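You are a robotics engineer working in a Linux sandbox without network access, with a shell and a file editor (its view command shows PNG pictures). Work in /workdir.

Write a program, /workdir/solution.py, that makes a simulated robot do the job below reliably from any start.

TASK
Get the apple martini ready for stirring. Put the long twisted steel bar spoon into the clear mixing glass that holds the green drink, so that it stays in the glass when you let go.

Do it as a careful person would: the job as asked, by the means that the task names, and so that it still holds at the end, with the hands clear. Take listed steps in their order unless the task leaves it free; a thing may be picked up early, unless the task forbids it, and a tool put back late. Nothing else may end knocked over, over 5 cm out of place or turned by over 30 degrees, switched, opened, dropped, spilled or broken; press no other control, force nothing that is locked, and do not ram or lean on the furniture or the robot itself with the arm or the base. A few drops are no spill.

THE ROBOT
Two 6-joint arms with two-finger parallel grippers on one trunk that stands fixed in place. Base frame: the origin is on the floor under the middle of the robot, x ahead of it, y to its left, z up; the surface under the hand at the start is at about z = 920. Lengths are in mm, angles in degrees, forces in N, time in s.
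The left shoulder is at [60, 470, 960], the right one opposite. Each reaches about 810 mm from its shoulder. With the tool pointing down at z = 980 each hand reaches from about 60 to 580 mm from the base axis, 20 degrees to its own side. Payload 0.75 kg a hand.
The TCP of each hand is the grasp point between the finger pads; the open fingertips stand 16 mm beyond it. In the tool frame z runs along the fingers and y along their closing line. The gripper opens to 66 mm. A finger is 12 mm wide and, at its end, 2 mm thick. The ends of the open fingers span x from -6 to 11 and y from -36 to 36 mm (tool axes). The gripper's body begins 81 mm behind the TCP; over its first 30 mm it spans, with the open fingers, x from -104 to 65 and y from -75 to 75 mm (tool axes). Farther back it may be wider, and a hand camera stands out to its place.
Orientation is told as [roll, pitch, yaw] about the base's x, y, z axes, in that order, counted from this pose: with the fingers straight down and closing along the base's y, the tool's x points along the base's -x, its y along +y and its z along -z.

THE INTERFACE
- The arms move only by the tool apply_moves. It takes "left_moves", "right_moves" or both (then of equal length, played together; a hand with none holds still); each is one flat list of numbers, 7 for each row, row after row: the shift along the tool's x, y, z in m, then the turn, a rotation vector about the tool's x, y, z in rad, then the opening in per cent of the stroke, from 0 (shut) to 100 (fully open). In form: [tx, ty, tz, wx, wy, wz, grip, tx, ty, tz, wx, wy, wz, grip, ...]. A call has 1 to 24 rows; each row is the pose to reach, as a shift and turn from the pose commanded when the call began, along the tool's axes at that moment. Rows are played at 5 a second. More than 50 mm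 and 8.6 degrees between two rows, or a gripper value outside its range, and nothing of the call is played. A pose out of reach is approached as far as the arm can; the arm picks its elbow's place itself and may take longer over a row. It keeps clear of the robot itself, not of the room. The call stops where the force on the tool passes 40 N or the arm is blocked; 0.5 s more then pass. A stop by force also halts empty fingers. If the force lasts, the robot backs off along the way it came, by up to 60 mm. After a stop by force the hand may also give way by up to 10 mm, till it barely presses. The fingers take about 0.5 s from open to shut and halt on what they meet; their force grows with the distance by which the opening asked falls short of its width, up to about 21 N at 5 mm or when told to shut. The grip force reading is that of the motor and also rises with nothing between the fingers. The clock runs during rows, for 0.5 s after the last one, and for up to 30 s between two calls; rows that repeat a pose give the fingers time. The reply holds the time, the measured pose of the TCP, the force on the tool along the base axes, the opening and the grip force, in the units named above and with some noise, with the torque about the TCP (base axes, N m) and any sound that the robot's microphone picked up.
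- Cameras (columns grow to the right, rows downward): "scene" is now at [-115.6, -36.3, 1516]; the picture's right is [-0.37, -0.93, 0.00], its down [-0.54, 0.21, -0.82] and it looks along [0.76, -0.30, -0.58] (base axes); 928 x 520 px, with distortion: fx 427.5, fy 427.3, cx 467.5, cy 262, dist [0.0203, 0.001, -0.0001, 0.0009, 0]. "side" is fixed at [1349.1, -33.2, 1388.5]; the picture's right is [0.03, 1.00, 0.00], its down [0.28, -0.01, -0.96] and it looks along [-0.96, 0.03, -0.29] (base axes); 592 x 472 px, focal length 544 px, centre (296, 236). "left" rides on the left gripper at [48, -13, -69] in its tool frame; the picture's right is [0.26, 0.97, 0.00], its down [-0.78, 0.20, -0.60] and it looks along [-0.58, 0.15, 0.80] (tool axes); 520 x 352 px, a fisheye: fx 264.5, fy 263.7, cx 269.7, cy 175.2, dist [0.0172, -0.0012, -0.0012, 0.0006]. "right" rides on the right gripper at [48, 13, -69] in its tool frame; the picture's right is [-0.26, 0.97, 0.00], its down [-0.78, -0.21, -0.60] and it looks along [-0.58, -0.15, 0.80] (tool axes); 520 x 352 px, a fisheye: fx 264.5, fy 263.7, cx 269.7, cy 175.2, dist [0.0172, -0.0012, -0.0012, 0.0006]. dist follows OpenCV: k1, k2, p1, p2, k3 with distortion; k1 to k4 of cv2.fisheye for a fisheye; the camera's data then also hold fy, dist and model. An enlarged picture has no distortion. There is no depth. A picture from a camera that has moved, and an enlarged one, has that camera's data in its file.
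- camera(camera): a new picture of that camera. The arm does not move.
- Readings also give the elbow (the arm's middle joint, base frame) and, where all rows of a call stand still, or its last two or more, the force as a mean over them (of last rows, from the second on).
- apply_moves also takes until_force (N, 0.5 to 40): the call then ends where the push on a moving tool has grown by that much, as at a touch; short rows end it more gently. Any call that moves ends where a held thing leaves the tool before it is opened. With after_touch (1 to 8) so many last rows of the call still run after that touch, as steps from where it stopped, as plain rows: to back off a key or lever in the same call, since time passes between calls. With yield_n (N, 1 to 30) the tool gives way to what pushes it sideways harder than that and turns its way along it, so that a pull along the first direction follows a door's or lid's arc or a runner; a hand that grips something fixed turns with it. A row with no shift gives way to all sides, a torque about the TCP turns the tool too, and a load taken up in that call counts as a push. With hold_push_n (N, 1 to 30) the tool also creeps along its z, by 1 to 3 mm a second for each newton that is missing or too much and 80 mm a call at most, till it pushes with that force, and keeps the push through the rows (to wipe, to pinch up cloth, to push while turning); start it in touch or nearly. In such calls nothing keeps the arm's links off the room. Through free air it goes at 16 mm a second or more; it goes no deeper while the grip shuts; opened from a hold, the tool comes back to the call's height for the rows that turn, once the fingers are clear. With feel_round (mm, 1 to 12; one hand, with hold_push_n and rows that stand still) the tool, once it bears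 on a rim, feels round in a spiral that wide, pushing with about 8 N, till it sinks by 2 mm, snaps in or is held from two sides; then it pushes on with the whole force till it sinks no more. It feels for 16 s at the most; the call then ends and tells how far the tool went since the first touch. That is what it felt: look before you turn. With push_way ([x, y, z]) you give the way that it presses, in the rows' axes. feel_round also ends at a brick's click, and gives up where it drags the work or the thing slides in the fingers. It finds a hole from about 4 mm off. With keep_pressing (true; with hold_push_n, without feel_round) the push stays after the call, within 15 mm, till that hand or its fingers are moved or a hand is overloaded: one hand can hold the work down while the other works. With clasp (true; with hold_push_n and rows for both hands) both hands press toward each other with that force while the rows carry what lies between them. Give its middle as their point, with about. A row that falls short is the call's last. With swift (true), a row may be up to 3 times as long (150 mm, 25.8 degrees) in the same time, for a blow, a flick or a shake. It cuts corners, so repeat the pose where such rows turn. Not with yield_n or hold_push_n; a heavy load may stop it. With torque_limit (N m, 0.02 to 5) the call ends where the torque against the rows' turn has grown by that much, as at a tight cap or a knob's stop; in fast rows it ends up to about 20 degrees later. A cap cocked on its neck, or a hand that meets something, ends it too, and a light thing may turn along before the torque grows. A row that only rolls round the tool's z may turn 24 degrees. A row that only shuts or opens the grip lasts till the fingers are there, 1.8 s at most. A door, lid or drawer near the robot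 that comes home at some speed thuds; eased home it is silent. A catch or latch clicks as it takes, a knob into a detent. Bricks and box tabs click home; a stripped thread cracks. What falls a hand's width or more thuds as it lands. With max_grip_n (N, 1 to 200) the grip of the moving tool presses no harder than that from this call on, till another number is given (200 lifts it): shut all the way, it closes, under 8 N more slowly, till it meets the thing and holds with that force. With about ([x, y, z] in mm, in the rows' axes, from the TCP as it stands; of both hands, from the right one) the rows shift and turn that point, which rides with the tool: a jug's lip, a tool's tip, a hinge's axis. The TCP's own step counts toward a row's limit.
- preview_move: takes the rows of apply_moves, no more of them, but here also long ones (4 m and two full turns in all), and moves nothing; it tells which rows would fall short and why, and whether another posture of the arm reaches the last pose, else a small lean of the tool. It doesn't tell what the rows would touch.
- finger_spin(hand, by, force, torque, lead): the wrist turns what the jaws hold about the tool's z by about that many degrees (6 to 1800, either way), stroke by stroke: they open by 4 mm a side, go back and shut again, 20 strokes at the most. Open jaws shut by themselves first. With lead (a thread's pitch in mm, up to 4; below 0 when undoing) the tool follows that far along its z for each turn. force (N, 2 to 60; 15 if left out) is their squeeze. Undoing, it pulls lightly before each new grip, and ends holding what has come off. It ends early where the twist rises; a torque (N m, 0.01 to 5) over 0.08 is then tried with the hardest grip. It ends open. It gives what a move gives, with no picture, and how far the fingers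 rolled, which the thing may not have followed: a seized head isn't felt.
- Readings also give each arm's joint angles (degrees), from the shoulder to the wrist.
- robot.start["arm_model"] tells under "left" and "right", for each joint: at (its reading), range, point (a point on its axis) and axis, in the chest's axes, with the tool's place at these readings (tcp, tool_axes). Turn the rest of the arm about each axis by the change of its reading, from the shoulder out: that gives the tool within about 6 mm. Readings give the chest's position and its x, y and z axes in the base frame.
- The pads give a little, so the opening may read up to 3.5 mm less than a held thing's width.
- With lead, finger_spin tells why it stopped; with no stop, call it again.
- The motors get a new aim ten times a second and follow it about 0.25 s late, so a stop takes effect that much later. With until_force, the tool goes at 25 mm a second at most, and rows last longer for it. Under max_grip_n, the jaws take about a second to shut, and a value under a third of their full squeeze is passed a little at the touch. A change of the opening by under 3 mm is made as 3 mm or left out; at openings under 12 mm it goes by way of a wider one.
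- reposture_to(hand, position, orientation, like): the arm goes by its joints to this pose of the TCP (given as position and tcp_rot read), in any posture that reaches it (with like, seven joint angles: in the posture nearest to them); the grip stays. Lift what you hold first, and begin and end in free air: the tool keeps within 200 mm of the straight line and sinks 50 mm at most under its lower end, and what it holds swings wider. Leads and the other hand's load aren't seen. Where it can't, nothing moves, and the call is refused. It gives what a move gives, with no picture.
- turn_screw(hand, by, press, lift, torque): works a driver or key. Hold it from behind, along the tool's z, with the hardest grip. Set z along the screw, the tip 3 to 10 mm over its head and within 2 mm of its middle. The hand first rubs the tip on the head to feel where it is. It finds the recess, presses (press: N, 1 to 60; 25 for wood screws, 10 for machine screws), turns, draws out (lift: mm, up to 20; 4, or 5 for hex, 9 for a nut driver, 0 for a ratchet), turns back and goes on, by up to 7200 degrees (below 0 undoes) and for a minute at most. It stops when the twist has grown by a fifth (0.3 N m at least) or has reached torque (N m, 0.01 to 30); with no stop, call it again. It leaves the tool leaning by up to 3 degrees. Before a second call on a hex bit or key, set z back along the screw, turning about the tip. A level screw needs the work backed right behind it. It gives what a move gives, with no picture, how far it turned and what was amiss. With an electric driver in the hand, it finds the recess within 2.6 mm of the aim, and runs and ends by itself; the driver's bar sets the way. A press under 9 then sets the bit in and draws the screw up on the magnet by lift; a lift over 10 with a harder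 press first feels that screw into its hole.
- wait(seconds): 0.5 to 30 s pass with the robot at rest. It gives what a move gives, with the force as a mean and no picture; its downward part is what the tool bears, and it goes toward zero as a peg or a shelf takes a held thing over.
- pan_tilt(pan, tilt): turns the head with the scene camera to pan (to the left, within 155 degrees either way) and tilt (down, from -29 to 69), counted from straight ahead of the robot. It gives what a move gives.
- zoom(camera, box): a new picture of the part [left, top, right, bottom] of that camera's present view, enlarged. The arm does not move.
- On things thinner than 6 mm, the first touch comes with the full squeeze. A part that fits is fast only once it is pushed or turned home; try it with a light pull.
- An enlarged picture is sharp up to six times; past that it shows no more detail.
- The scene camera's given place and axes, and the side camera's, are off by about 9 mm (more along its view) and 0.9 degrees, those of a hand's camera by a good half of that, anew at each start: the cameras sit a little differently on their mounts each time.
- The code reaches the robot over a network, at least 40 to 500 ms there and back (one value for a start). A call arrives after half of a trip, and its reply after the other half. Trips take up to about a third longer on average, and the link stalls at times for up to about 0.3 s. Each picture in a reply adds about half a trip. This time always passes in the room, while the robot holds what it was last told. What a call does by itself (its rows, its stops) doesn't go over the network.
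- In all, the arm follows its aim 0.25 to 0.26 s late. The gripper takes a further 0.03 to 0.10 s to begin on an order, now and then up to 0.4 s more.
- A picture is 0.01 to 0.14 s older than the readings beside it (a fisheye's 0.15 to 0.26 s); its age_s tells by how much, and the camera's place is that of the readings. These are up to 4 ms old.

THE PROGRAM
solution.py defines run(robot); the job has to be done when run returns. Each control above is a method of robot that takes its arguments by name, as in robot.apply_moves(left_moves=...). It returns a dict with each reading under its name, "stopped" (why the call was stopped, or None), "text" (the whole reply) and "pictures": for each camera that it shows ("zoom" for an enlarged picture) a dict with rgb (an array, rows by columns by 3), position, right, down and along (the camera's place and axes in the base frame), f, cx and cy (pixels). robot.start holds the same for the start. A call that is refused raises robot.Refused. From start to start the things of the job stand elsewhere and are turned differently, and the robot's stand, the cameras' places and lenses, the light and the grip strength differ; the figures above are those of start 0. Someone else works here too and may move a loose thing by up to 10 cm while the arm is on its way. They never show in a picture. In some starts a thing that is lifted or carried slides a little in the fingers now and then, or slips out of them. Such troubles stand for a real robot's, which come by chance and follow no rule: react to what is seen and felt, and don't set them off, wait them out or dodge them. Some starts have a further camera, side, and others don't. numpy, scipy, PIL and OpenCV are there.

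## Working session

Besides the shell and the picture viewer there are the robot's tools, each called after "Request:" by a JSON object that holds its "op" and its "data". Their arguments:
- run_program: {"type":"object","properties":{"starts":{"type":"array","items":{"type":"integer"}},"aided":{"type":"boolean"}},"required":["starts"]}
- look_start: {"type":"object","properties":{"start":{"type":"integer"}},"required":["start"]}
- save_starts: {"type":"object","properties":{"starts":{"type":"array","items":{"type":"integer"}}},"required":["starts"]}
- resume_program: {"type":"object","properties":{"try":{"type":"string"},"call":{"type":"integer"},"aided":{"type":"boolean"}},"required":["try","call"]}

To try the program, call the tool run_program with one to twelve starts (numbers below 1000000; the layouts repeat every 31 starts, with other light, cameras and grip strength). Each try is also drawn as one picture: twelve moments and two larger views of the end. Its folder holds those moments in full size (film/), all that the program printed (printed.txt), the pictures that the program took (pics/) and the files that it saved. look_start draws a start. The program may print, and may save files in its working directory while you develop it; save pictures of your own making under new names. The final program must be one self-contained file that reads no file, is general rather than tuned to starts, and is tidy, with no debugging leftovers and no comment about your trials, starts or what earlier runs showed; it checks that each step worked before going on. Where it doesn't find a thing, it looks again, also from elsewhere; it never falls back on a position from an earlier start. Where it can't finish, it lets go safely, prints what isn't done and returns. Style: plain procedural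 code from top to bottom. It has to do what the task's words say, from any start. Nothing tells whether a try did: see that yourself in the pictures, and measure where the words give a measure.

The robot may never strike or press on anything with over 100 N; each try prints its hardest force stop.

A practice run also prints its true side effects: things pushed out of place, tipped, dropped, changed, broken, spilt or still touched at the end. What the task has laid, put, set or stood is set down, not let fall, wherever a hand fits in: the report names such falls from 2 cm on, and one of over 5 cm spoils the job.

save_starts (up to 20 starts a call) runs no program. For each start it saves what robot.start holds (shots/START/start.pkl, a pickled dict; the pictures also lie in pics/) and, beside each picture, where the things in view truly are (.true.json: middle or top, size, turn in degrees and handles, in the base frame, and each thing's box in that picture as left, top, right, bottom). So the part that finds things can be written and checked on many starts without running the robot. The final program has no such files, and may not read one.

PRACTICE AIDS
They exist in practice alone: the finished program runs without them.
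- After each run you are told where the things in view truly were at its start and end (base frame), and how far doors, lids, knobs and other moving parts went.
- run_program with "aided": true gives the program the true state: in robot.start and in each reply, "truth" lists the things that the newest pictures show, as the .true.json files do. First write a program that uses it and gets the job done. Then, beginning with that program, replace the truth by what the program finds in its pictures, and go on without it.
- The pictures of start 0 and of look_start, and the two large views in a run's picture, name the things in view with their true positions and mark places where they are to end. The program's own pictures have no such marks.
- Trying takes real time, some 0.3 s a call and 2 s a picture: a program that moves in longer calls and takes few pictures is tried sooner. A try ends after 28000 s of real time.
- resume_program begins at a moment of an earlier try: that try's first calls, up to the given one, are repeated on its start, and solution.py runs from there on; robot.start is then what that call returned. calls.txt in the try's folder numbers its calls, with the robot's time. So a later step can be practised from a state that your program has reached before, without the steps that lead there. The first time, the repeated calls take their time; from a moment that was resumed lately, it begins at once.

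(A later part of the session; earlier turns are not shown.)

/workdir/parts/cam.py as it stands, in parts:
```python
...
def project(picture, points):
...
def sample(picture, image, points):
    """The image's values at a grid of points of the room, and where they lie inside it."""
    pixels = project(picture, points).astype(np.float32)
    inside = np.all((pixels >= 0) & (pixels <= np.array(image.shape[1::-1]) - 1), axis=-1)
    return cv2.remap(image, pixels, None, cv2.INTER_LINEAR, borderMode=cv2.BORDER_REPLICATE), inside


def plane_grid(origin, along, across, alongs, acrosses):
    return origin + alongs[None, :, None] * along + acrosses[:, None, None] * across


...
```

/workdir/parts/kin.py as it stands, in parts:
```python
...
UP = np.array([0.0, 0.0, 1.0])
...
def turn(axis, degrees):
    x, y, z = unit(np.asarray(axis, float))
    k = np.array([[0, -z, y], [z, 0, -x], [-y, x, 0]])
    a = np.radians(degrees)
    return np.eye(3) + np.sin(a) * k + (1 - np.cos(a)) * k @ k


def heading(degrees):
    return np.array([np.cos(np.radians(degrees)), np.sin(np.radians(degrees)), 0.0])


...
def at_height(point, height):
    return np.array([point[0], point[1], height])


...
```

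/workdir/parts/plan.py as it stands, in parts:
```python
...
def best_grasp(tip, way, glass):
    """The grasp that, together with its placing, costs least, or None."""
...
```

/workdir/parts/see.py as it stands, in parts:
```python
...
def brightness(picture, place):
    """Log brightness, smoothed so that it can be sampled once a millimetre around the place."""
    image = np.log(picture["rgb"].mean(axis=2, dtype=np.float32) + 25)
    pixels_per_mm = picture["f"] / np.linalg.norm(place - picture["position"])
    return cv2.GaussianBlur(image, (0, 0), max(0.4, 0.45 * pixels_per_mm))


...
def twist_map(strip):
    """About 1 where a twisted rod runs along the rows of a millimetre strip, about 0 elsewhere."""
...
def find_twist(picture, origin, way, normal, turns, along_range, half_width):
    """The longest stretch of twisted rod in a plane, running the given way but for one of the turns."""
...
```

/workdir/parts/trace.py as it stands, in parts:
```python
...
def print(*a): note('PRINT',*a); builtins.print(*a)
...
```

Request:
{"op": "run_program", "data": {"starts": [1,3,13,17], "aided": true}}

```text
start 1: the program ran to its end; ended at 79 s after 61 calls; force stops 0; side effects: none; picture: runs/009_start1/film.png
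truly, at the start (base frame, mm): bar spoon middle [330.0, 132.0, 932.0], turned -82.0 degrees; mixing glass middle [474.0, -115.0, 985.0], turned -47.0 degrees; ice tongs middle [558.0, -415.0, 931.0], turned -87.0 degrees; measuring jug middle [620.0, 423.0, 974.0], turned -78.0 degrees; measuring teaspoon middle [549.0, 235.0, 923.0], turned -81.0 degrees
truly, at the end (base frame, mm): bar spoon middle [444.0, -132.0, 1047.0], turned 34.0 degrees; mixing glass middle [474.0, -115.0, 985.0], turned -47.0 degrees; ice tongs middle [558.0, -415.0, 931.0], turned -87.0 degrees; measuring jug middle [620.0, 423.0, 974.0], turned -78.0 degrees; measuring teaspoon middle [549.0, 235.0, 923.0], turned -81.0 degrees
The bar spoon stands in the mixing glass.
calls 61 time 78.8

start 3: the program ran to its end; ended at 78 s after 54 calls; force stops 0; side effects: none; picture: runs/009_start3/film.png
truly, at the start (base frame, mm): bar spoon middle [492.0, -131.0, 932.0], turned 138.0 degrees; mixing glass middle [520.0, 58.0, 985.0], turned -51.0 degrees; ice tongs middle [608.0, -365.0, 931.0], turned -87.0 degrees; measuring jug middle [670.0, 473.0, 974.0], turned -78.0 degrees; measuring teaspoon middle [599.0, 285.0, 923.0], turned -81.0 degrees
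truly, at the end (base frame, mm): bar spoon middle [554.0, 59.0, 1047.0], turned -179.0 degrees; mixing glass middle [520.0, 58.0, 985.0], turned -51.0 degrees; ice tongs middle [608.0, -365.0, 931.0], turned -87.0 degrees; measuring jug middle [670.0, 473.0, 974.0], turned -78.0 degrees; measuring teaspoon middle [599.0, 285.0, 923.0], turned -81.0 degrees
The bar spoon stands in the mixing glass.
calls 54 time 77.5

start 13: the program ran to its end; ended at 85 s after 52 calls; force stops 1, the hardest at 47 N; side effects: none; picture: runs/009_start13/film.png
truly, at the start (base frame, mm): bar spoon middle [343.0, -232.0, 932.0], turned 73.0 degrees; mixing glass middle [499.0, -141.0, 985.0], turned -119.0 degrees; measuring jug middle [670.0, 423.0, 974.0], turned -78.0 degrees
truly, at the end (base frame, mm): bar spoon middle [526.0, -121.0, 1047.0], turned -142.0 degrees; mixing glass middle [498.0, -141.0, 985.0], turned -118.0 degrees; ice tongs middle [608.0, -415.0, 931.0], turned -87.0 degrees; measuring jug middle [670.0, 423.0, 974.0], turned -78.0 degrees; measuring teaspoon middle [599.0, 235.0, 923.0], turned -81.0 degrees
A move stopped early: stopped in row 4 (right hand): the force on the tool passed its limit at 47 N (the readings are from after the stop); the commanded pose is now the measured one
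The bar spoon stands in the mixing glass.
calls 52 time 85.1

start 17: the program ran to its end; ended at 231 s after 150 calls; force stops 2, the hardest at 40 N; side effects: none; picture: runs/009_start17/film.png
truly, at the start (base frame, mm): bar spoon middle [536.0, -199.0, 932.0], turned -171.0 degrees; mixing glass middle [500.0, 2.0, 985.0], turned -22.0 degrees; ice tongs middle [608.0, -465.0, 931.0], turned -87.0 degrees; measuring jug middle [670.0, 373.0, 974.0], turned -78.0 degrees
truly, at the end (base frame, mm): bar spoon middle [610.0, -194.0, 932.0], turned -171.0 degrees; mixing glass middle [500.0, 2.0, 985.0], turned -22.0 degrees; cocktail strainer middle [744.0, -338.0, 927.0], turned -82.0 degrees; ice tongs middle [608.0, -465.0, 931.0], turned -87.0 degrees; double shot measure middle [900.0, -50.0, 958.0], turned -90.0 degrees; cocktail shaker middle [935.0, -365.0, 988.0], turned -90.0 degrees; shaker lid middle [935.0, -365.0, 1070.0], turned -90.0 degrees; measuring tablespoon middle [682.0, 176.0, 925.0], turned -86.0 degrees; measuring teaspoon middle [599.0, 185.0, 923.0], turned -81.0 degrees; single shot measure middle [785.0, 175.0, 933.0], turned -100.0 degrees; measuring jug middle [670.0, 373.0, 974.0], turned -78.0 degrees; ice cube middle [915.0, -550.0, 985.0], turned -87.0 degrees; ice cube middle [897.0, -562.0, 1009.0], turned -94.0 degrees
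The spoon was not where it had been seen; looking again.
The spoon was not where it had been seen; looking again.
The spoon was not where it had been seen; looking again.
The spoon was not where it had been seen; looking again.
A move stopped early: stopped in row 5 (right hand): the force on the tool passed its limit at 40 N (the readings are from after the stop); the commanded pose is now the measured one
The spoon was not where it had been seen; looking again.
The spoon was not where it had been seen; looking again.
A move stopped early: stopped in row 4 (right hand): the force on the tool passed its limit at 40 N (the readings are from after the stop); the commanded pose is now the measured one
The spoon was not where it had been seen; looking again.
The spoon was not where it had been seen; looking again.
The spoon was not where it had been seen; looking again.
The spoon was not where it had been seen; looking again.
The spoon was not where it had been seen; looking again.
The spoon was not where it had been seen; looking again.
Not done: the bar spoon is not in the mixing glass.
calls 150 time 230.7
```

```bash
cd /workdir; cut -c1-230 runs/009_start13/log.txt | grep -v "find_bowl\|find_rim" | head -62
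```

```text
   1.0 #1      move right 1 p=[262.4, -326.3, 1238.4] q=[ 35.4 -10.5 65.4 0. 125.5 35.2] F=[-1.5, -1.4, -2.6] o=66.0 bar=[343.0, -232.0, 932.0] yaw 73.0 tilt 0 mix=[499.0, -141.0, 985.0]
   3.1 #2      move right 6 p=[307.1, -469.5, 1153.0] q=[ 0. -18. 90.7 0.1 108.2 0. ] F=[10.9, 2.2, 9.8] o=66.0 bar=[343.0, -232.0, 932.0] yaw 73.0 tilt 0 mix=[499.0, -141.0, 985.0]
   4.6 #5   find_twist (pic1) -> {score=9.13 ends=[[704.8 410.1 932. ] [731.3 422.1 932. ]] way=<24.4|0>}
   4.6 #5   search_spoon (pic0, pic1) -> None
   4.6 #6   find_twist (pic2) -> {score=61.54 ends=[[ 311.9 -312. 932. ] [ 359.6 -145.6 932. ]] way=<74.0|0>}
   4.6 #7   find_twist (pic3) -> {score=114.30 ends=[[ 307. -328.8 932. ] [ 362.7 -133.6 932. ]] way=<74.1|0>}
   4.6 #7   search_spoon (pic0, pic2) -> ([377.2 -82.6 932. ], <74.1|0>)
   4.6 #7   survey  -> ([ 494. -122. 1050.], ([377.2 -82.6 932. ], <74.1|0>))
   4.6 #7   best_grasp  -> {cost=0.07 hand=right q=[ 34.9 -3.2 118.4 7.5 57.2 137.2] hold=[180. 80. 0.] roll=0}
  16.7 #8      move right 23 p=[286.6, -286.3, 1136.9] q=[ 34.9 -38.2 118.4 7.1 57.5 137.1] F=[9.1, 3.7, 8.9] o=66.0 bar=[343.0, -232.0, 932.0] yaw 73.0 tilt 0 mix=[499.0, -141.0, 985.0]
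  19.2 #9      move right 8 p=[322.9, -260.0, 1013.6] q=[ 34.9 -16.2 118.8 7.6 57.1 137. ] F=[-5.7, -2.6, -1.2] o=66.0 bar=[343.0, -232.0, 932.0] yaw 73.0 tilt 0 mix=[499.0, -141.0, 985.0]
  19.2 #10  find_twist (pic4) -> {score=89.44 ends=[[ 302.1 -339.8 932. ] [ 355.8 -175.4 932. ]] way=<71.9|0>}
  19.2 #10  look_between_fingers  -> ([383.1 -91.8 932. ], <71.9|0>)
  21.4 #11     move right 3 p=[328.2, -261.8, 980.1] q=[ 34.2 -10.6 118.8 7.3 57.1 138.6] F=[-2.9, -0.1, 2.6] o=33.0 bar=[343.0, -232.0, 932.0] yaw 73.0 tilt 0 mix=[499.0, -141.0, 985.0]
  21.4 #12  find_twist (pic5) -> {score=62.29 ends=[[ 303. -340.1 932. ] [ 350.8 -194.8 932. ]] way=<71.8|0>}
  21.4 #12  look_between_fingers  -> ([384.6 -92.2 932. ], <71.8|0>)
  23.3 #13     move right 2 p=[327.5, -264.0, 958.8] q=[ 34. -7.5 119.4 7.2 57.1 138.8] F=[1.6, 1.7, 5.7] o=33.0 bar=[343.0, -232.0, 932.0] yaw 73.0 tilt 0 mix=[499.0, -141.0, 985.0]
  23.3 #14  find_twist (pic6) -> {score=60.70 ends=[[ 299.4 -351.6 932. ] [ 347.9 -205.4 932. ]] way=<71.7|0>}
  23.3 #14  look_between_fingers  -> ([ 381.6 -103.9 932. ], <71.7|0>)
  25.1 #15     move right 1 p=[327.1, -265.1, 952.3] q=[ 33.8 -6.7 119.7 7.4 56.8 138.4] F=[0.6, -0.2, 5.8] o=33.0 bar=[343.0, -232.0, 932.0] yaw 73.0 tilt 0 mix=[499.0, -141.0, 985.0]
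  26.2 #16     move right 1 p=[327.0, -265.8, 945.2] q=[ 33.8 -5.5 119.8 7.3 56.8 138.4] F=[-0.9, -1.1, 3.7] o=33.0 bar=[343.0, -232.0, 932.0] yaw 73.0 tilt 0 mix=[499.0, -141.0, 985.0]
  27.2 #17     move right 1 p=[326.7, -266.1, 938.4] q=[ 33.8 -4.4 119.8 7.2 56.8 138.3] F=[-0.9, -0.8, 6.0] o=33.0 bar=[343.0, -232.0, 932.0] yaw 73.0 tilt 0 mix=[499.0, -141.0, 985.0]
  28.3 #18     move right 1 p=[327.0, -266.3, 938.2] q=[ 33.7 -4.4 119.8 7.4 56.8 138.4] F=[-6.7, -6.5, 12.7] o=33.2 bar=[343.0, -232.0, 932.0] yaw 73.0 tilt 0 mix=[499.0, -141.0, 985.0]
  29.4 #19     move right 1 p=[327.3, -266.4, 938.1] q=[ 33.6 -4.3 119.8 7.4 56.8 138.3] F=[-14.4, -9.8, 20.9] o=33.4 bar=[343.0, -232.0, 932.0] yaw 73.0 tilt 0 mix=[499.0, -141.0, 985.0]
  29.4 #19  lower_to_touch  -> True
  29.4 #20  find_twist (pic7) -> {score=51.07 ends=[[ 306.1 -334.9 932. ] [ 346.6 -213.4 932. ]] way=<71.6|0>}
  29.4 #20  look_between_fingers  -> ([388.7 -87.3 932. ], <71.6|0>)
  32.2 #21     move right 6 p=[324.7, -264.8, 938.2] q=[ 33.8 -4.2 119.6 8. 57.4 138.1] F=[-3.7, -1.3, -0.4] o=4.4 bar=[338.0, -230.0, 932.0] yaw 72.0 tilt 0 mix=[499.0, -141.0, 985.0]
  32.2 #21  PRINT A move stopped early: stopped in row 4 (right hand): the force on the tool passed its limit at 47 N (the readings are from after the stop); the commanded pose is now the measured one
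  32.2 #21  pick_up  -> [-0. -9.7 0. ]
  36.6 #22     move right 17 p=[265.9, -302.6, 1166.2] q=[ 34.4 -45.8 119.5 7.5 57.4 138.9] F=[3.4, 3.9, 3.0] o=3.1 bar=[276.0, -269.0, 1179.0] yaw 81.0 tilt 42 mix=[499.0, -141.0, 985.0]
  36.6 #23  find_held_angle (pic8) -> (0.94, 76)
  42.9 #24     move right 24 p=[443.8, -177.4, 1274.5] q=[ 37.1 -12. 90.4 1.4 26.7 24.8] F=[-8.8, -7.2, -8.6] o=3.1 bar=[435.0, -162.0, 1234.0] yaw 141.0 tilt 82 mix=[499.0, -141.0, 985.0]
  45.2 #25     move right 7 p=[474.4, -148.5, 1290.4] q=[37.9 -5.1 84.2 -0.6 19.7 0.9] F=[-9.6, -8.7, -9.6] o=3.1 bar=[478.0, -143.0, 1247.0] yaw -88.0 tilt 89 mix=[499.0, -141.0, 985.0]
  45.2 #26  find_held_angle (pic9) -> (0.81, 79)
  47.3 #27     move right 3 p=[488.4, -137.0, 1273.2] q=[37.9 -1.9 82.9 -0.5 19.2 0. ] F=[-10.1, -8.9, -8.2] o=3.1 bar=[491.0, -132.0, 1230.0] yaw -102.0 tilt 88 mix=[499.0, -141.0, 985.0]
  52.5 #29     move left 14 p=[387.5, 179.2, 1256.0] q=[-30.7 11.1 42.2 -25.1 101.7 37.8] F=[-16.5, 10.5, -18.0] o=66.0 bar=[492.0, -131.0, 1231.0] yaw -100.0 tilt 88 mix=[499.0, -141.0, 985.0]
  52.5 #33  find_twist (pic12) -> {score=25.37 ends=[[ 496.5 -118.7 1320.8] [ 495.7 -125.8 1144.9]] way=<-96.0|-88>}
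  52.5 #33  find_twist (pic13) -> {score=51.85 ends=[[ 486.4 -135.3 1314.1] [ 490.4 -135.6 1146.1]] way=<-3.9|-89>}
  52.5 #33  measure_spoon  -> ([178. 79.9 -2.3], [ 504.9 -146. 1050. ], 2)
  52.5 #33        CHECK centre-rim error [-3.1  1.1 -0.7] glass error [ 5.9 -5.   0. ] tip-rim [-6.3  5.7 44.4]
  56.5 #34     move right 3 p=[504.6, -142.6, 1251.1] q=[36.1 -0.1 83.7 2.4 18.8 -0.1] F=[1.4, 3.0, 7.5] o=3.1 bar=[505.0, -137.0, 1207.0] yaw -153.0 tilt 85 mix=[499.0, -141.0, 985.0]
  58.5 #35     move right 6 p=[519.2, -135.8, 1183.8] q=[35.8 4. 86.7 2.2 19.2 0.2] F=[1.7, 1.2, 6.3] o=3.1 bar=[515.0, -134.0, 1141.0] yaw -148.0 tilt 78 mix=[499.0, -141.0, 985.0]
  60.4 #36     move right 5 p=[530.7, -130.2, 1131.4] q=[35.6 8.2 88. 2. 19.1 0.3] F=[1.8, 2.6, 5.0] o=3.1 bar=[523.0, -130.0, 1089.0] yaw -147.0 tilt 73 mix=[499.0, -141.0, 985.0]
  60.4 #38  find_twist (pic14) -> {score=15.88 ends=[[ 522.1 -135. 1065.9] [ 512.2 -142.7 1021.6]] way=<-142.2|-74>}
  60.4 #38  find_twist (pic15) -> {score=23.63 ends=[[ 532. -129.2 1109.4] [ 515.4 -141.1 1036.2]] way=<-144.4|-74>}
  60.4 #38  measure_spoon  -> ([179.6 80.4 -2.2], [ 504.9 -147.4 1050. ], 2)
  60.4 #38        CHECK centre-rim error [-2.7  3.2 -1.1] glass error [ 5.9 -6.4  0. ] tip-rim [ -8.9  -7.3 -94.9]
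  62.8 #39     move right 1 p=[531.7, -129.9, 1123.3] q=[35.6 8.7 88.2 1.8 19.1 0.4] F=[2.4, -0.6, 6.4] o=3.1 bar=[524.0, -130.0, 1081.0] yaw -146.0 tilt 72 mix=[499.0, -141.0, 985.0]
  64.0 #40     move right 1 p=[532.5, -129.0, 1116.4] q=[35.7 9.3 88.4 1.2 19.1 1.1] F=[-0.2, -1.5, 2.8] o=3.1 bar=[524.0, -130.0, 1074.0] yaw -146.0 tilt 71 mix=[499.0, -141.0, 985.0]
  65.1 #41     move right 1 p=[534.4, -127.7, 1108.5] q=[35.7 10. 88.4 0.8 19.1 1.4] F=[-3.6, -3.7, 1.4] o=3.1 bar=[526.0, -129.0, 1067.0] yaw -146.0 tilt 70 mix=[499.0, -141.0, 985.0]
  66.1 #42     move right 1 p=[533.9, -124.9, 1103.1] q=[35.8 10.6 88.5 2.8 19. -0.3] F=[1.0, 2.6, 6.9] o=3.1 bar=[525.0, -126.0, 1061.0] yaw -146.0 tilt 70 mix=[499.0, -141.0, 985.0]
  67.2 #43     move right 1 p=[535.0, -124.7, 1099.1] q=[35.8 11. 88.6 2.4 18.8 -0.3] F=[-2.5, -2.8, 2.9] o=3.1 bar=[524.0, -127.0, 1058.0] yaw -146.0 tilt 66 mix=[499.0, -141.0, 985.0]
  68.2 #44     move right 1 p=[536.6, -124.1, 1091.1] q=[35.8 11.7 88.6 2. 18.8 0. ] F=[1.0, -0.5, 6.0] o=3.1 bar=[523.0, -129.0, 1052.0] yaw -145.0 tilt 60 mix=[499.0, -141.0, 985.0]
  69.4 #45     move right 1 p=[538.1, -123.3, 1089.2] q=[35.8 12. 88.5 1.8 18.5 0.3] F=[-8.2, -6.5, 0.8] o=3.1 bar=[524.0, -128.0, 1050.0] yaw -145.0 tilt 59 mix=[499.0, -141.0, 985.0]
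  70.6 #46     move right 1 p=[539.4, -122.7, 1088.1] q=[35.8 12.4 88.3 1.3 18.3 0.8] F=[-4.4, -4.6, 5.7] o=3.1 bar=[525.0, -128.0, 1050.0] yaw -145.0 tilt 59 mix=[499.0, -141.0, 985.0]
  70.6 #46  lower_to_touch  -> False
  73.5 #47     move right 8 p=[539.8, -121.7, 1087.9] q=[35.8 12.5 88.2 1.9 18.2 0.4] F=[0.1, 1.6, -1.0] o=40.0 bar=[528.0, -123.0, 1047.0] yaw -144.0 tilt 56 mix=[499.0, -141.0, 985.0]
  75.8 #48     move right 7 p=[487.5, -159.3, 1101.9] q=[35.7 0.8 99. 2.1 22.5 0.3] F=[12.4, 10.1, 2.7] o=40.0 bar=[526.0, -121.0, 1047.0] yaw -142.0 tilt 56 mix=[498.0, -141.0, 985.0]
  79.7 #49     move right 15 p=[306.3, -468.5, 1151.8] q=[ 0. -18.2 91.1 0.5 108. -0.2] F=[-0.8, 1.5, -9.2] o=40.0 bar=[526.0, -121.0, 1047.0] yaw -142.0 tilt 56 mix=[498.0, -141.0, 985.0]
  79.7 #51  stands True [81 60]
  79.7 #51  put_in_glass  -> (True, None)
```

```bash
cd /workdir; cut -c1-200 runs/009_start17/log.txt | grep -v "find_bowl\|find_rim\|search_spoon" | grep -B3 "PRINT\|look_betw" | head -44
```

```text
   9.9 #6      move right 13 p=[553.2, -207.6, 1132.3] q=[29.4 25.6 44.2 -3.9 82.2 20.7] F=[-7.6, -5.7, -3.4] o=65.9 bar=[536.0, -199.0, 932.0] yaw -171.0 tilt 0 mix=[500.0, 2.0, 985.0]
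  12.0 #7      move right 7 p=[575.8, -195.0, 1012.1] q=[29.3 37.8 44. -3.7 81.8 20.7] F=[2.9, 0.6, 5.5] o=65.9 bar=[585.0, -196.0, 932.0] yaw -171.0 tilt 0 mix=[500.0, 2.0, 985.0]
  12.0 #8   find_twist (pic4) -> {score=44.88 ends=[[ 682.2 -169.5 932. ] [ 544.7 -189.9 932. ]] way=<-171.6|0>}
  12.0 #8   look_between_fingers  -> ([ 424. -207.7 932. ], <-171.6|0>)
  14.1 #9      move right 6 p=[614.1, -178.1, 975.6] q=[28.9 49.7 29.5 -3.7 82.1 20.4] F=[-29.1, -15.6, -7.6] o=32.9 bar=[610.0, -194.0, 932.0] yaw -171.0 tilt 0 mix=[500.0, 2.0, 985.0]
  14.1 #10  find_twist (pic5) -> {score=21.36 ends=[[ 694.8 -172.7 932. ] [ 571.8 -188.4 932. ]] way=<-172.7|0>}
  14.1 #10  look_between_fingers  -> ([ 435.9 -205.8 932. ], <-172.7|0>)
  15.4 #11     move right 2 p=[628.1, -181.2, 959.4] q=[28.1 51.5 29.5 -3.6 78.8 20.5] F=[8.6, 5.2, 7.4] o=32.9 bar=[610.0, -194.0, 932.0] yaw -171.0 tilt 0 mix=[500.0, 2.0, 985.0]
  15.4 #12  find_twist (pic6) -> {score=14.08 ends=[[ 689. -172.4 932. ] [ 642.2 -178.9 932. ]] way=<-172.0|0>}
  15.4 #12  look_between_fingers  -> None
  15.4 #12  pick_up  -> None
  15.4 #12  PRINT The spoon was not where it had been seen; looking again.
--
  32.2 #21     move right 14 p=[607.7, -204.4, 1132.6] q=[26.1 30.9 38.8 -0.9 72.6 18.8] F=[-24.4, -11.6, -13.3] o=65.9 bar=[610.0, -194.0, 932.0] yaw -171.0 tilt 0 mix=[500.0, 2.0, 985.0]
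  34.2 #22     move right 7 p=[629.9, -193.6, 1014.4] q=[26.1 42. 38.8 -0.8 71.7 18.8] F=[-8.0, -4.6, -0.4] o=65.9 bar=[610.0, -194.0, 932.0] yaw -171.0 tilt 0 mix=[500.0, 2.0, 985.0]
  34.2 #23  find_twist (pic11) -> {score=21.24 ends=[[ 699.9 -171.1 932. ] [ 643.6 -180.5 932. ]] way=<-170.4|0>}
  34.2 #23  look_between_fingers  -> ([ 442.5 -214.4 932. ], <-170.4|0>)
  36.0 #24     move right 4 p=[619.0, -184.8, 975.1] q=[27.3 43. 43.2 -0.9 70.2 19.2] F=[8.9, 4.5, 7.7] o=32.9 bar=[610.0, -194.0, 932.0] yaw -171.0 tilt 0 mix=[500.0, 2.0, 985.0]
  36.0 #25  find_twist (pic12) -> {score=24.32 ends=[[ 688.9 -172.3 932. ] [ 578. -187.8 932. ]] way=<-172.0|0>}
  36.0 #25  look_between_fingers  -> ([ 430.4 -208.5 932. ], <-172.0|0>)
  37.5 #26     move right 3 p=[609.7, -185.5, 945.2] q=[27.8 42.8 48.8 -1.4 67.5 20.6] F=[30.0, 14.3, 7.5] o=32.9 bar=[610.0, -194.0, 932.0] yaw -171.0 tilt 0 mix=[500.0, 2.0, 985.0]
  37.5 #27  find_twist (pic13) -> {score=6.75 ends=[[ 600.7 -184.2 932. ] [ 558.3 -191.6 932. ]] way=<-170.2|0>}
  37.5 #27  look_between_fingers  -> None
  37.5 #27  pick_up  -> None
  37.5 #27  PRINT The spoon was not where it had been seen; looking again.
--
  54.3 #36     move right 14 p=[607.3, -203.1, 1133.1] q=[26.3 30.6 39.4 -1. 72. 18.8] F=[-20.9, -9.9, -11.0] o=65.9 bar=[610.0, -194.0, 932.0] yaw -171.0 tilt 0 mix=[500.0, 2.0, 985.0]
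  56.4 #37     move right 7 p=[629.6, -192.7, 1010.7] q=[26.2 42.2 39. -0.9 71.6 18.8] F=[-22.9, -11.5, -6.9] o=65.9 bar=[610.0, -194.0, 932.0] yaw -171.0 tilt 0 mix=[500.0, 2.0, 985.0]
  56.4 #38  find_twist (pic18) -> {score=18.54 ends=[[ 702.8 -170.5 932. ] [ 643.6 -180.1 932. ]] way=<-170.8|0>}
  56.4 #38  look_between_fingers  -> None
  56.4 #38  pick_up  -> None
  56.4 #38  PRINT The spoon was not where it had been seen; looking again.
--
  73.0 #47     move right 14 p=[610.2, -202.6, 1134.3] q=[26.2 31.6 37.5 -1. 72.7 18.6] F=[-5.4, -2.7, -0.1] o=65.9 bar=[610.0, -194.0, 932.0] yaw -171.0 tilt 0 mix=[500.0, 2.0, 985.0]
  75.0 #48     move right 7 p=[630.0, -192.9, 1015.6] q=[26.2 41.8 38.9 -0.8 71.6 18.6] F=[-3.0, -0.9, 4.4] o=65.9 bar=[610.0, -194.0, 932.0] yaw -171.0 tilt 0 mix=[500.0, 2.0, 985.0]
  75.0 #49  find_twist (pic23) -> {score=34.20 ends=[[ 752.2 -164.3 932. ] [ 608.8 -185.6 932. ]] way=<-171.5|0>}
  75.0 #49  look_between_fingers  -> ([ 494.1 -202.7 932. ], <-171.5|0>)
  76.9 #50     move right 5 p=[667.5, -177.9, 969.8] q=[25.8 52.1 29.7 -0.6 67. 18.7] F=[-27.9, -14.1, -4.3] o=32.9 bar=[610.0, -194.0, 932.0] yaw -171.0 tilt 0 mix=[500.0, 2.0, 985.0]
  76.9 #51  find_twist (pic24) -> {score=8.16 ends=[[ 696.1 -169.2 932. ] [ 663.5 -174.9 932. ]] way=<-170.1|0>}
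  76.9 #51  look_between_fingers  -> None
  76.9 #51  pick_up  -> None
  76.9 #51  PRINT The spoon was not where it had been seen; looking again.
  78.2 #52     move right 2 p=[668.8, -177.6, 970.0] q=[25.8 52.4 29.2 -0.6 66.9 18.7] F=[-28.3, -13.4, -5.7] o=32.9 bar=[610.0, -194.0, 932.0] yaw -171.0 tilt 0 mix=[500.0, 2.0, 985.0]
  79.7 #53     move right 9 p=[668.9, -178.1, 995.2] q=[25.8 50. 29.8 -0.7 66.2 18.8] F=[-12.4, -5.9, -0.7] o=32.9 bar=[610.0, -194.0, 932.0] yaw -171.0 tilt 0 mix=[500.0, 2.0, 985.0]
```

```bash
cd /workdir; cat > dev.py <<'E'
import json,pickle,glob,time,os,sys
for _n in ('kin','cam','see','plan','move','main'):
    exec(open(f'/workdir/parts/{_n}.py').read())
np.set_printoptions(precision=1,suppress=True,linewidth=200)
def recs(pat,*tags):
    for f in sorted(glob.glob(f'runs/{pat}/rec.pkl')):
        for r in pickle.load(open(f,'rb')):
            if not tags or r['tag'] in tags:
                if r['pic']['rgb'].ndim<3: r['pic']['rgb']=cv2.imdecode(r['pic']['rgb'],1)
                r['run']=f.split('/')[1]; yield r
def fit(i,size):
    k=min(size[0]/i.shape[1],size[1]/i.shape[0]); j=cv2.resize(np.ascontiguousarray(i),None,fx=k,fy=k,interpolation=cv2.INTER_AREA if k<1 else cv2.INTER_CUBIC)[:size[1],:size[0]]
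    o=np.zeros((size[1],size[0],3),np.uint8); o[:j.shape[0],:j.shape[1]]=j; return o
def montage(ims,cols,size,name='v/a.png'):
    ims=[fit(i,size) for i in ims]
    while len(ims)%cols: ims.append(ims[0]*0)
    cv2.imwrite(name,np.vstack([np.hstack(ims[i:i+cols]) for i in range(0,len(ims),cols)])[...,::-1])
def drawn(r):
    im=r['pic']['rgb'].copy(); calls=r.get('calls',[])
    tw=[c for c in calls if c[0]=='find_twist']
    if len(tw)>3: calls=[c for c in calls if c[0]!='find_twist']+[max(tw,key=lambda c:c[3]['score'])]
    for name,pic,a,res in calls:
        P=lambda p:tuple(int(v) for v in project(pic,p))
        if name=='find_twist':
            for e in res['ends']: cv2.circle(im,P(e),7,(255,0,0),1)
            cv2.putText(im,f"{res['score']:.0f}",P(res['ends'][0]+[12,12,0]),0,0.5,(255,0,0))
        if name in('find_bowl','find_rim'):
            cv2.drawMarker(im,P(res[1]),(0,0,255),0,9); cv2.putText(im,f" {res[0]:.2f}",P(res[1]),0,0.5,(0,0,255))
    cv2.putText(im,f"{r['run']} {r['pic'].get('id')}",(4,18),0,0.6,(0,255,255),2); return im
E
cat > show.py <<'E'
exec(open('dev.py').read())
ims=[]
for a in sys.argv[1:]:
    run,ids=a.split(':'); R=list(recs(run)); ims+=[drawn(R[int(i)]) for i in ids.split(',')]
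montage(ims,min(3,len(ims)),(600,420))
E
python3 show.py 009_start17:4,6,11,12,13,23
```

```text
(no output)
```

View /workdir/v/a.png

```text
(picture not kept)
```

```bash
cd /workdir; cat > /tmp/m.py <<'E'
exec(open('dev.py').read())
ims=[]
for run,ids in (('009_start17',(4,6,11,12,13,23)),('009_start13',(4,6,7)),('009_start1',(4,7))):
    R=list(recs(run))
    for i in ids:
        r=R[i]; pic=r['pic']; c=[c for c in r['calls'] if c[0]=='find_twist'][0]
        o=c[2][0]; way=c[3]['way']; e=c[3]['ends'][0]; o=e+((o-e)@way)*way
        sp=r['truth']['bar spoon']; end=np.array(sp['centre'])-124*heading(sp['yaw'])
        out=[]
        for dz in range(-20,21,5):
            for sl in range(-8,9,2):
                T=turn(np.cross(UP,way),sl)
                t=find_twist(pic,o+dz*UP,T@way,T@UP,(-1,0,1),(-190,150),15); out.append((t['score'],dz,sl,(t['ends'][0]-end)@way,t))
        b=max(out,key=lambda x:x[0]); print(run,i,f"{c[3]['score']:.0f} err {(e-end)@way:.0f} -> {b[0]:.0f} dz {b[1]} slope {b[2]} err {b[3]:.0f}")
        for oo,ww in ((o,way),(b[4]['ends'][0]+((o-b[4]['ends'][0])@b[4]['way'])*b[4]['way'],b[4]['way'])):
            g=plane_grid(oo,ww,np.cross(UP,way),np.arange(-190,100.),np.arange(-18,19.))
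            st,ins=sample(pic,brightness(pic,o),g); tw=twist_map(st)
            ims.append(cv2.cvtColor(np.vstack([(np.exp(st)-25)*ins,(tw*200+50)[8:-8]]).clip(0,255).astype(np.uint8),cv2.COLOR_GRAY2RGB))
montage(ims,2,(725,145))
E
python3 /tmp/m.py
```

```text
009_start17 4 45 err 34 -> 59 dz 5 slope 4 err 43
009_start17 6 14 err 43 -> 58 dz 5 slope 4 err 2
009_start17 11 21 err 32 -> 44 dz 5 slope 4 err 1
009_start17 12 24 err 43 -> 73 dz 0 slope 6 err 1
009_start17 13 7 err 131 -> 63 dz 5 slope 4 err 8
009_start17 23 34 err -21 -> 54 dz 0 slope 4 err -14
009_start13 4 89 err 9 -> 94 dz -5 slope 0 err 5
009_start13 6 61 err -3 -> 64 dz 0 slope -2 err -6
009_start13 7 51 err 15 -> 57 dz -5 slope 0 err 4
009_start1 4 76 err -17 -> 110 dz -15 slope 6 err -14
009_start1 7 35 err -4 -> 51 dz -5 slope 4 err -4
```

View /workdir/v/a.png

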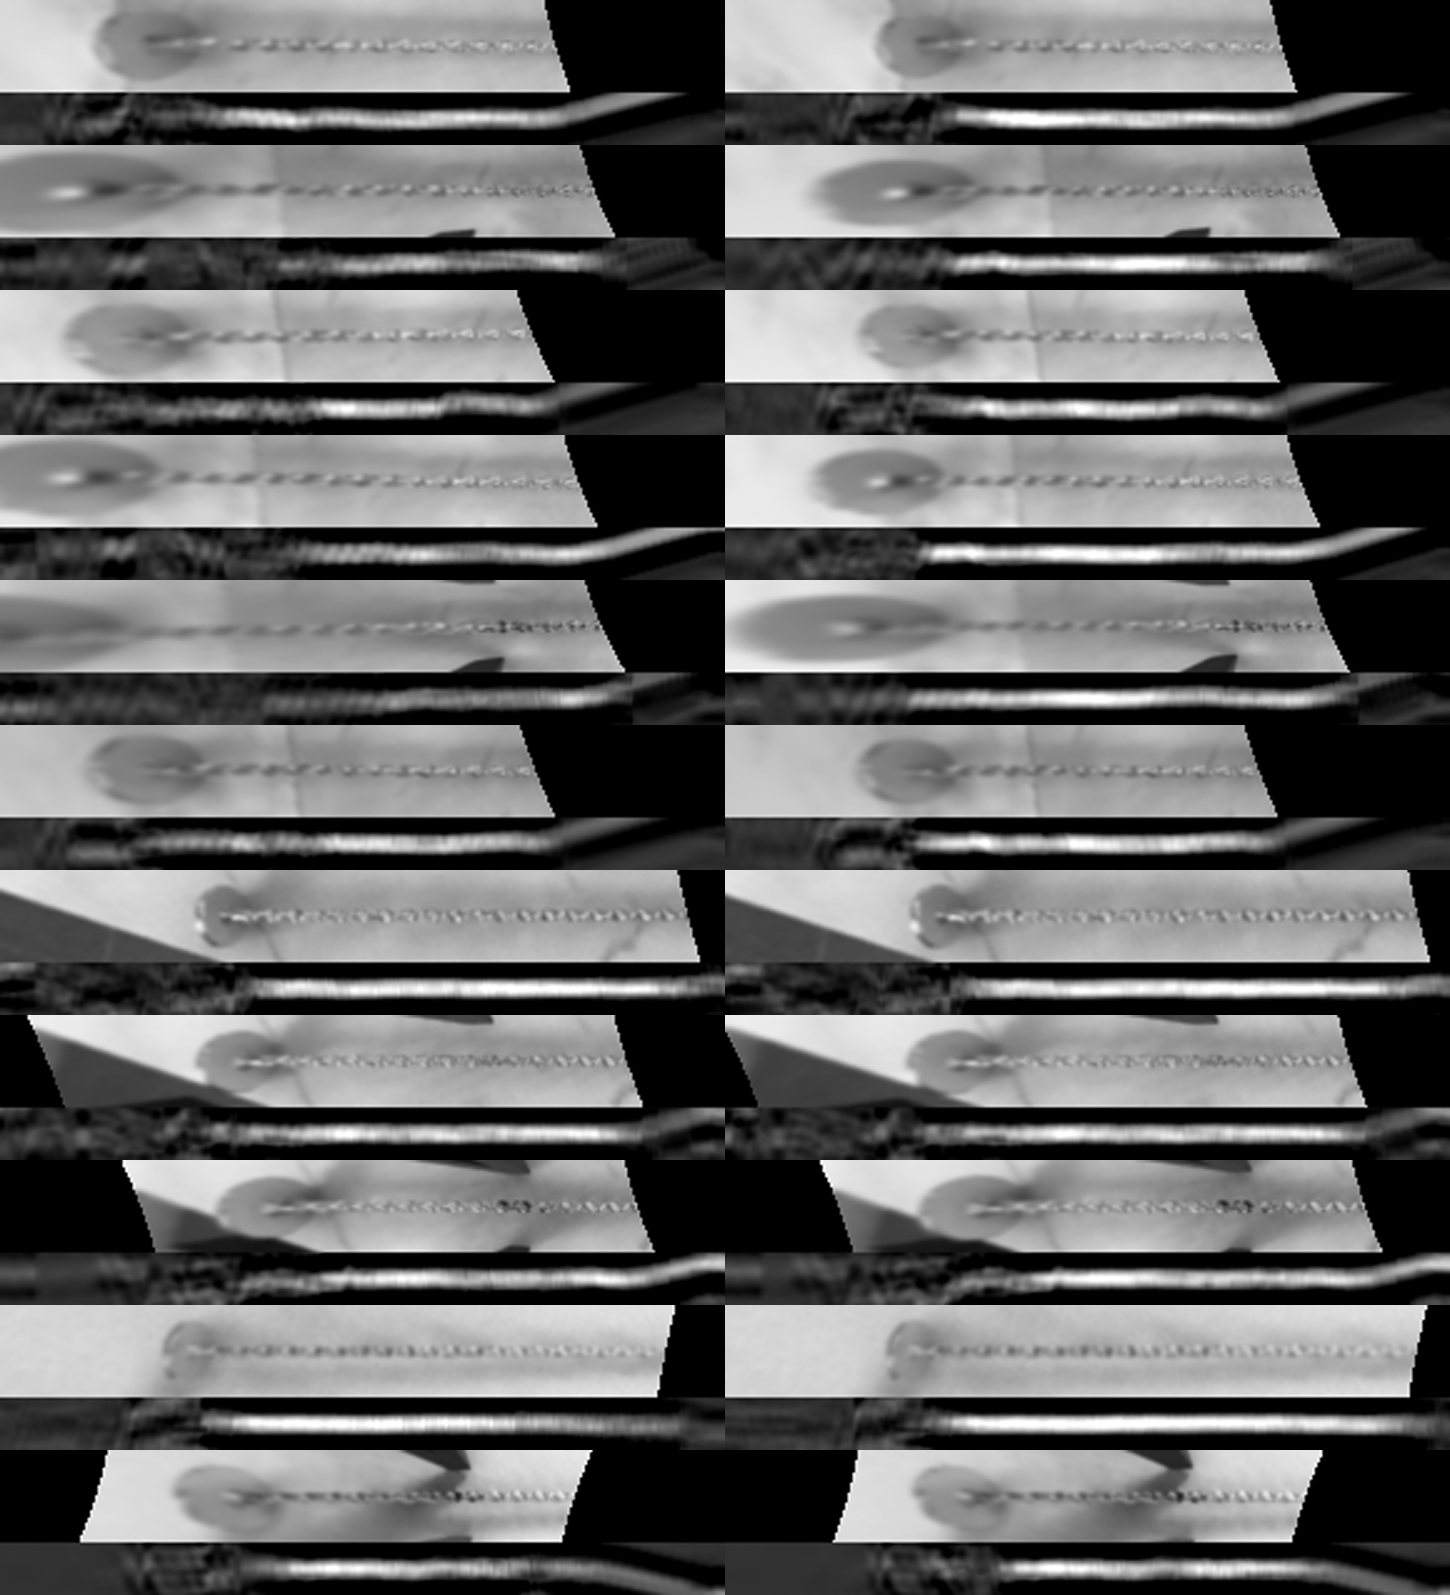

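```bash
cd /workdir; cat > /tmp/m.py <<'E'
exec(open('dev.py').read())
g=np.array([480,0,1050.])
for c in ((350,-300),(500,-250),(330,-120),(300,0),(600,-150),(420,-450)):
    out=[]
    for yaw in range(-180,180,15):
        w=heading(yaw); cc=at_height(c,932)
        pts=cc+np.linspace(-137,137,30)[:,None]*w
        if np.linalg.norm(pts[:,:2]-g[:2],axis=1).min()<55: out.append(' .'); continue
        b=best_grasp(cc+137*w,w,g); out.append('--' if b is None else f"{b['cost']:2.0f}")
    print(c,' '.join(out))
E
python3 /tmp/m.py; grep -h "CHECK\|stands\|held_angle" runs/009_start{1,3}/log.txt | cut -c1-200
```

```text
(350, -300)  0  0  0  0  0  0  0  0  0  0  0  0  0  1  5  1  0  0  0  0  0  0  0  0
(500, -250)  1  1  1  1  1  0  0  1  0  0  0  0  0  2  6  1  0  0  0  0  0  0  0  0
(330, -120)  3  4  3  8  6  3  1  0  0  0  0  0  0  0  0  4  3  0  0  0  0  0  0  0
(300, 0)  .  8  5  4  0  0  0  3  1  0  0  0  .  0  0  0  1  3  0  0  0  4  5  8
(600, -150) 14 -- -- -- 17 10 18 16 15 18 10  3  1  3 12  3  1  1  2  5  9 14 12 10
(420, -450)  0  0  0  0  0  0  0  0  0  0  0  1  5  2  0  0  0  0  0  0  0  0  0  0
  27.3 #22  find_held_angle (pic8) -> (1.06, 76)
  35.6 #25  find_held_angle (pic9) -> (0.82, 76)
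  41.7 #32        CHECK centre-rim error [ 2.3 -9.3  2.3] glass error [2.4 7.4 0. ] tip-rim [ 1.6  9.5 39.5]
  41.7 #33  find_held_angle (pic14) -> (0.78, 73)
  45.4 #35  find_held_angle (pic15) -> (0.92, 82)
  46.7 #38        CHECK centre-rim error [ 1.1 -5.6  1. ] glass error [12.4  2.7  0. ] tip-rim [-8.2 -1.8 42.9]
  46.7 #39  find_held_angle (pic18) -> (0.95, 82)
  50.2 #41  find_held_angle (pic19) -> (0.78, 82)
  51.3 #44        CHECK centre-rim error [-0.2 -7.6 -3.6] glass error [11.7  0.4  0. ] tip-rim [ 5.5 -0.1 32.7]
  57.3 #49        CHECK centre-rim error [ 0.5 -2.5 -5.3] glass error [10.2 -3.2  0. ] tip-rim [  8.5  12.4 -97.7]
  74.0 #60  stands True [18 25]
  78.8 #61  PRINT The bar spoon stands in the mixing glass.
  29.7 #21  find_held_angle (pic8) -> (0.83, 79)
  34.5 #23  find_held_angle (pic9) -> (0.86, 79)
  41.3 #30        CHECK centre-rim error [ 0.4  5.3 -2.2] glass error [11.7 -8.4  0. ] tip-rim [-10.    2.9  49.1]
  41.3 #31  find_held_angle (pic14) -> (0.77, 76)
  45.5 #33  find_held_angle (pic15) -> (0.85, 76)
  47.0 #36        CHECK centre-rim error [-2.2  4.5  0.1] glass error [16.7 -8.7  0. ] tip-rim [-5.   1.3 42.2]
  53.7 #41        CHECK centre-rim error [-1.8  2.4 -1.6] glass error [14.7 -5.7  0. ] tip-rim [-11.2   0.5 -98.1]
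  72.3 #53  stands True [74 42]
  77.5 #54  PRINT The bar spoon stands in the mixing glass.
```

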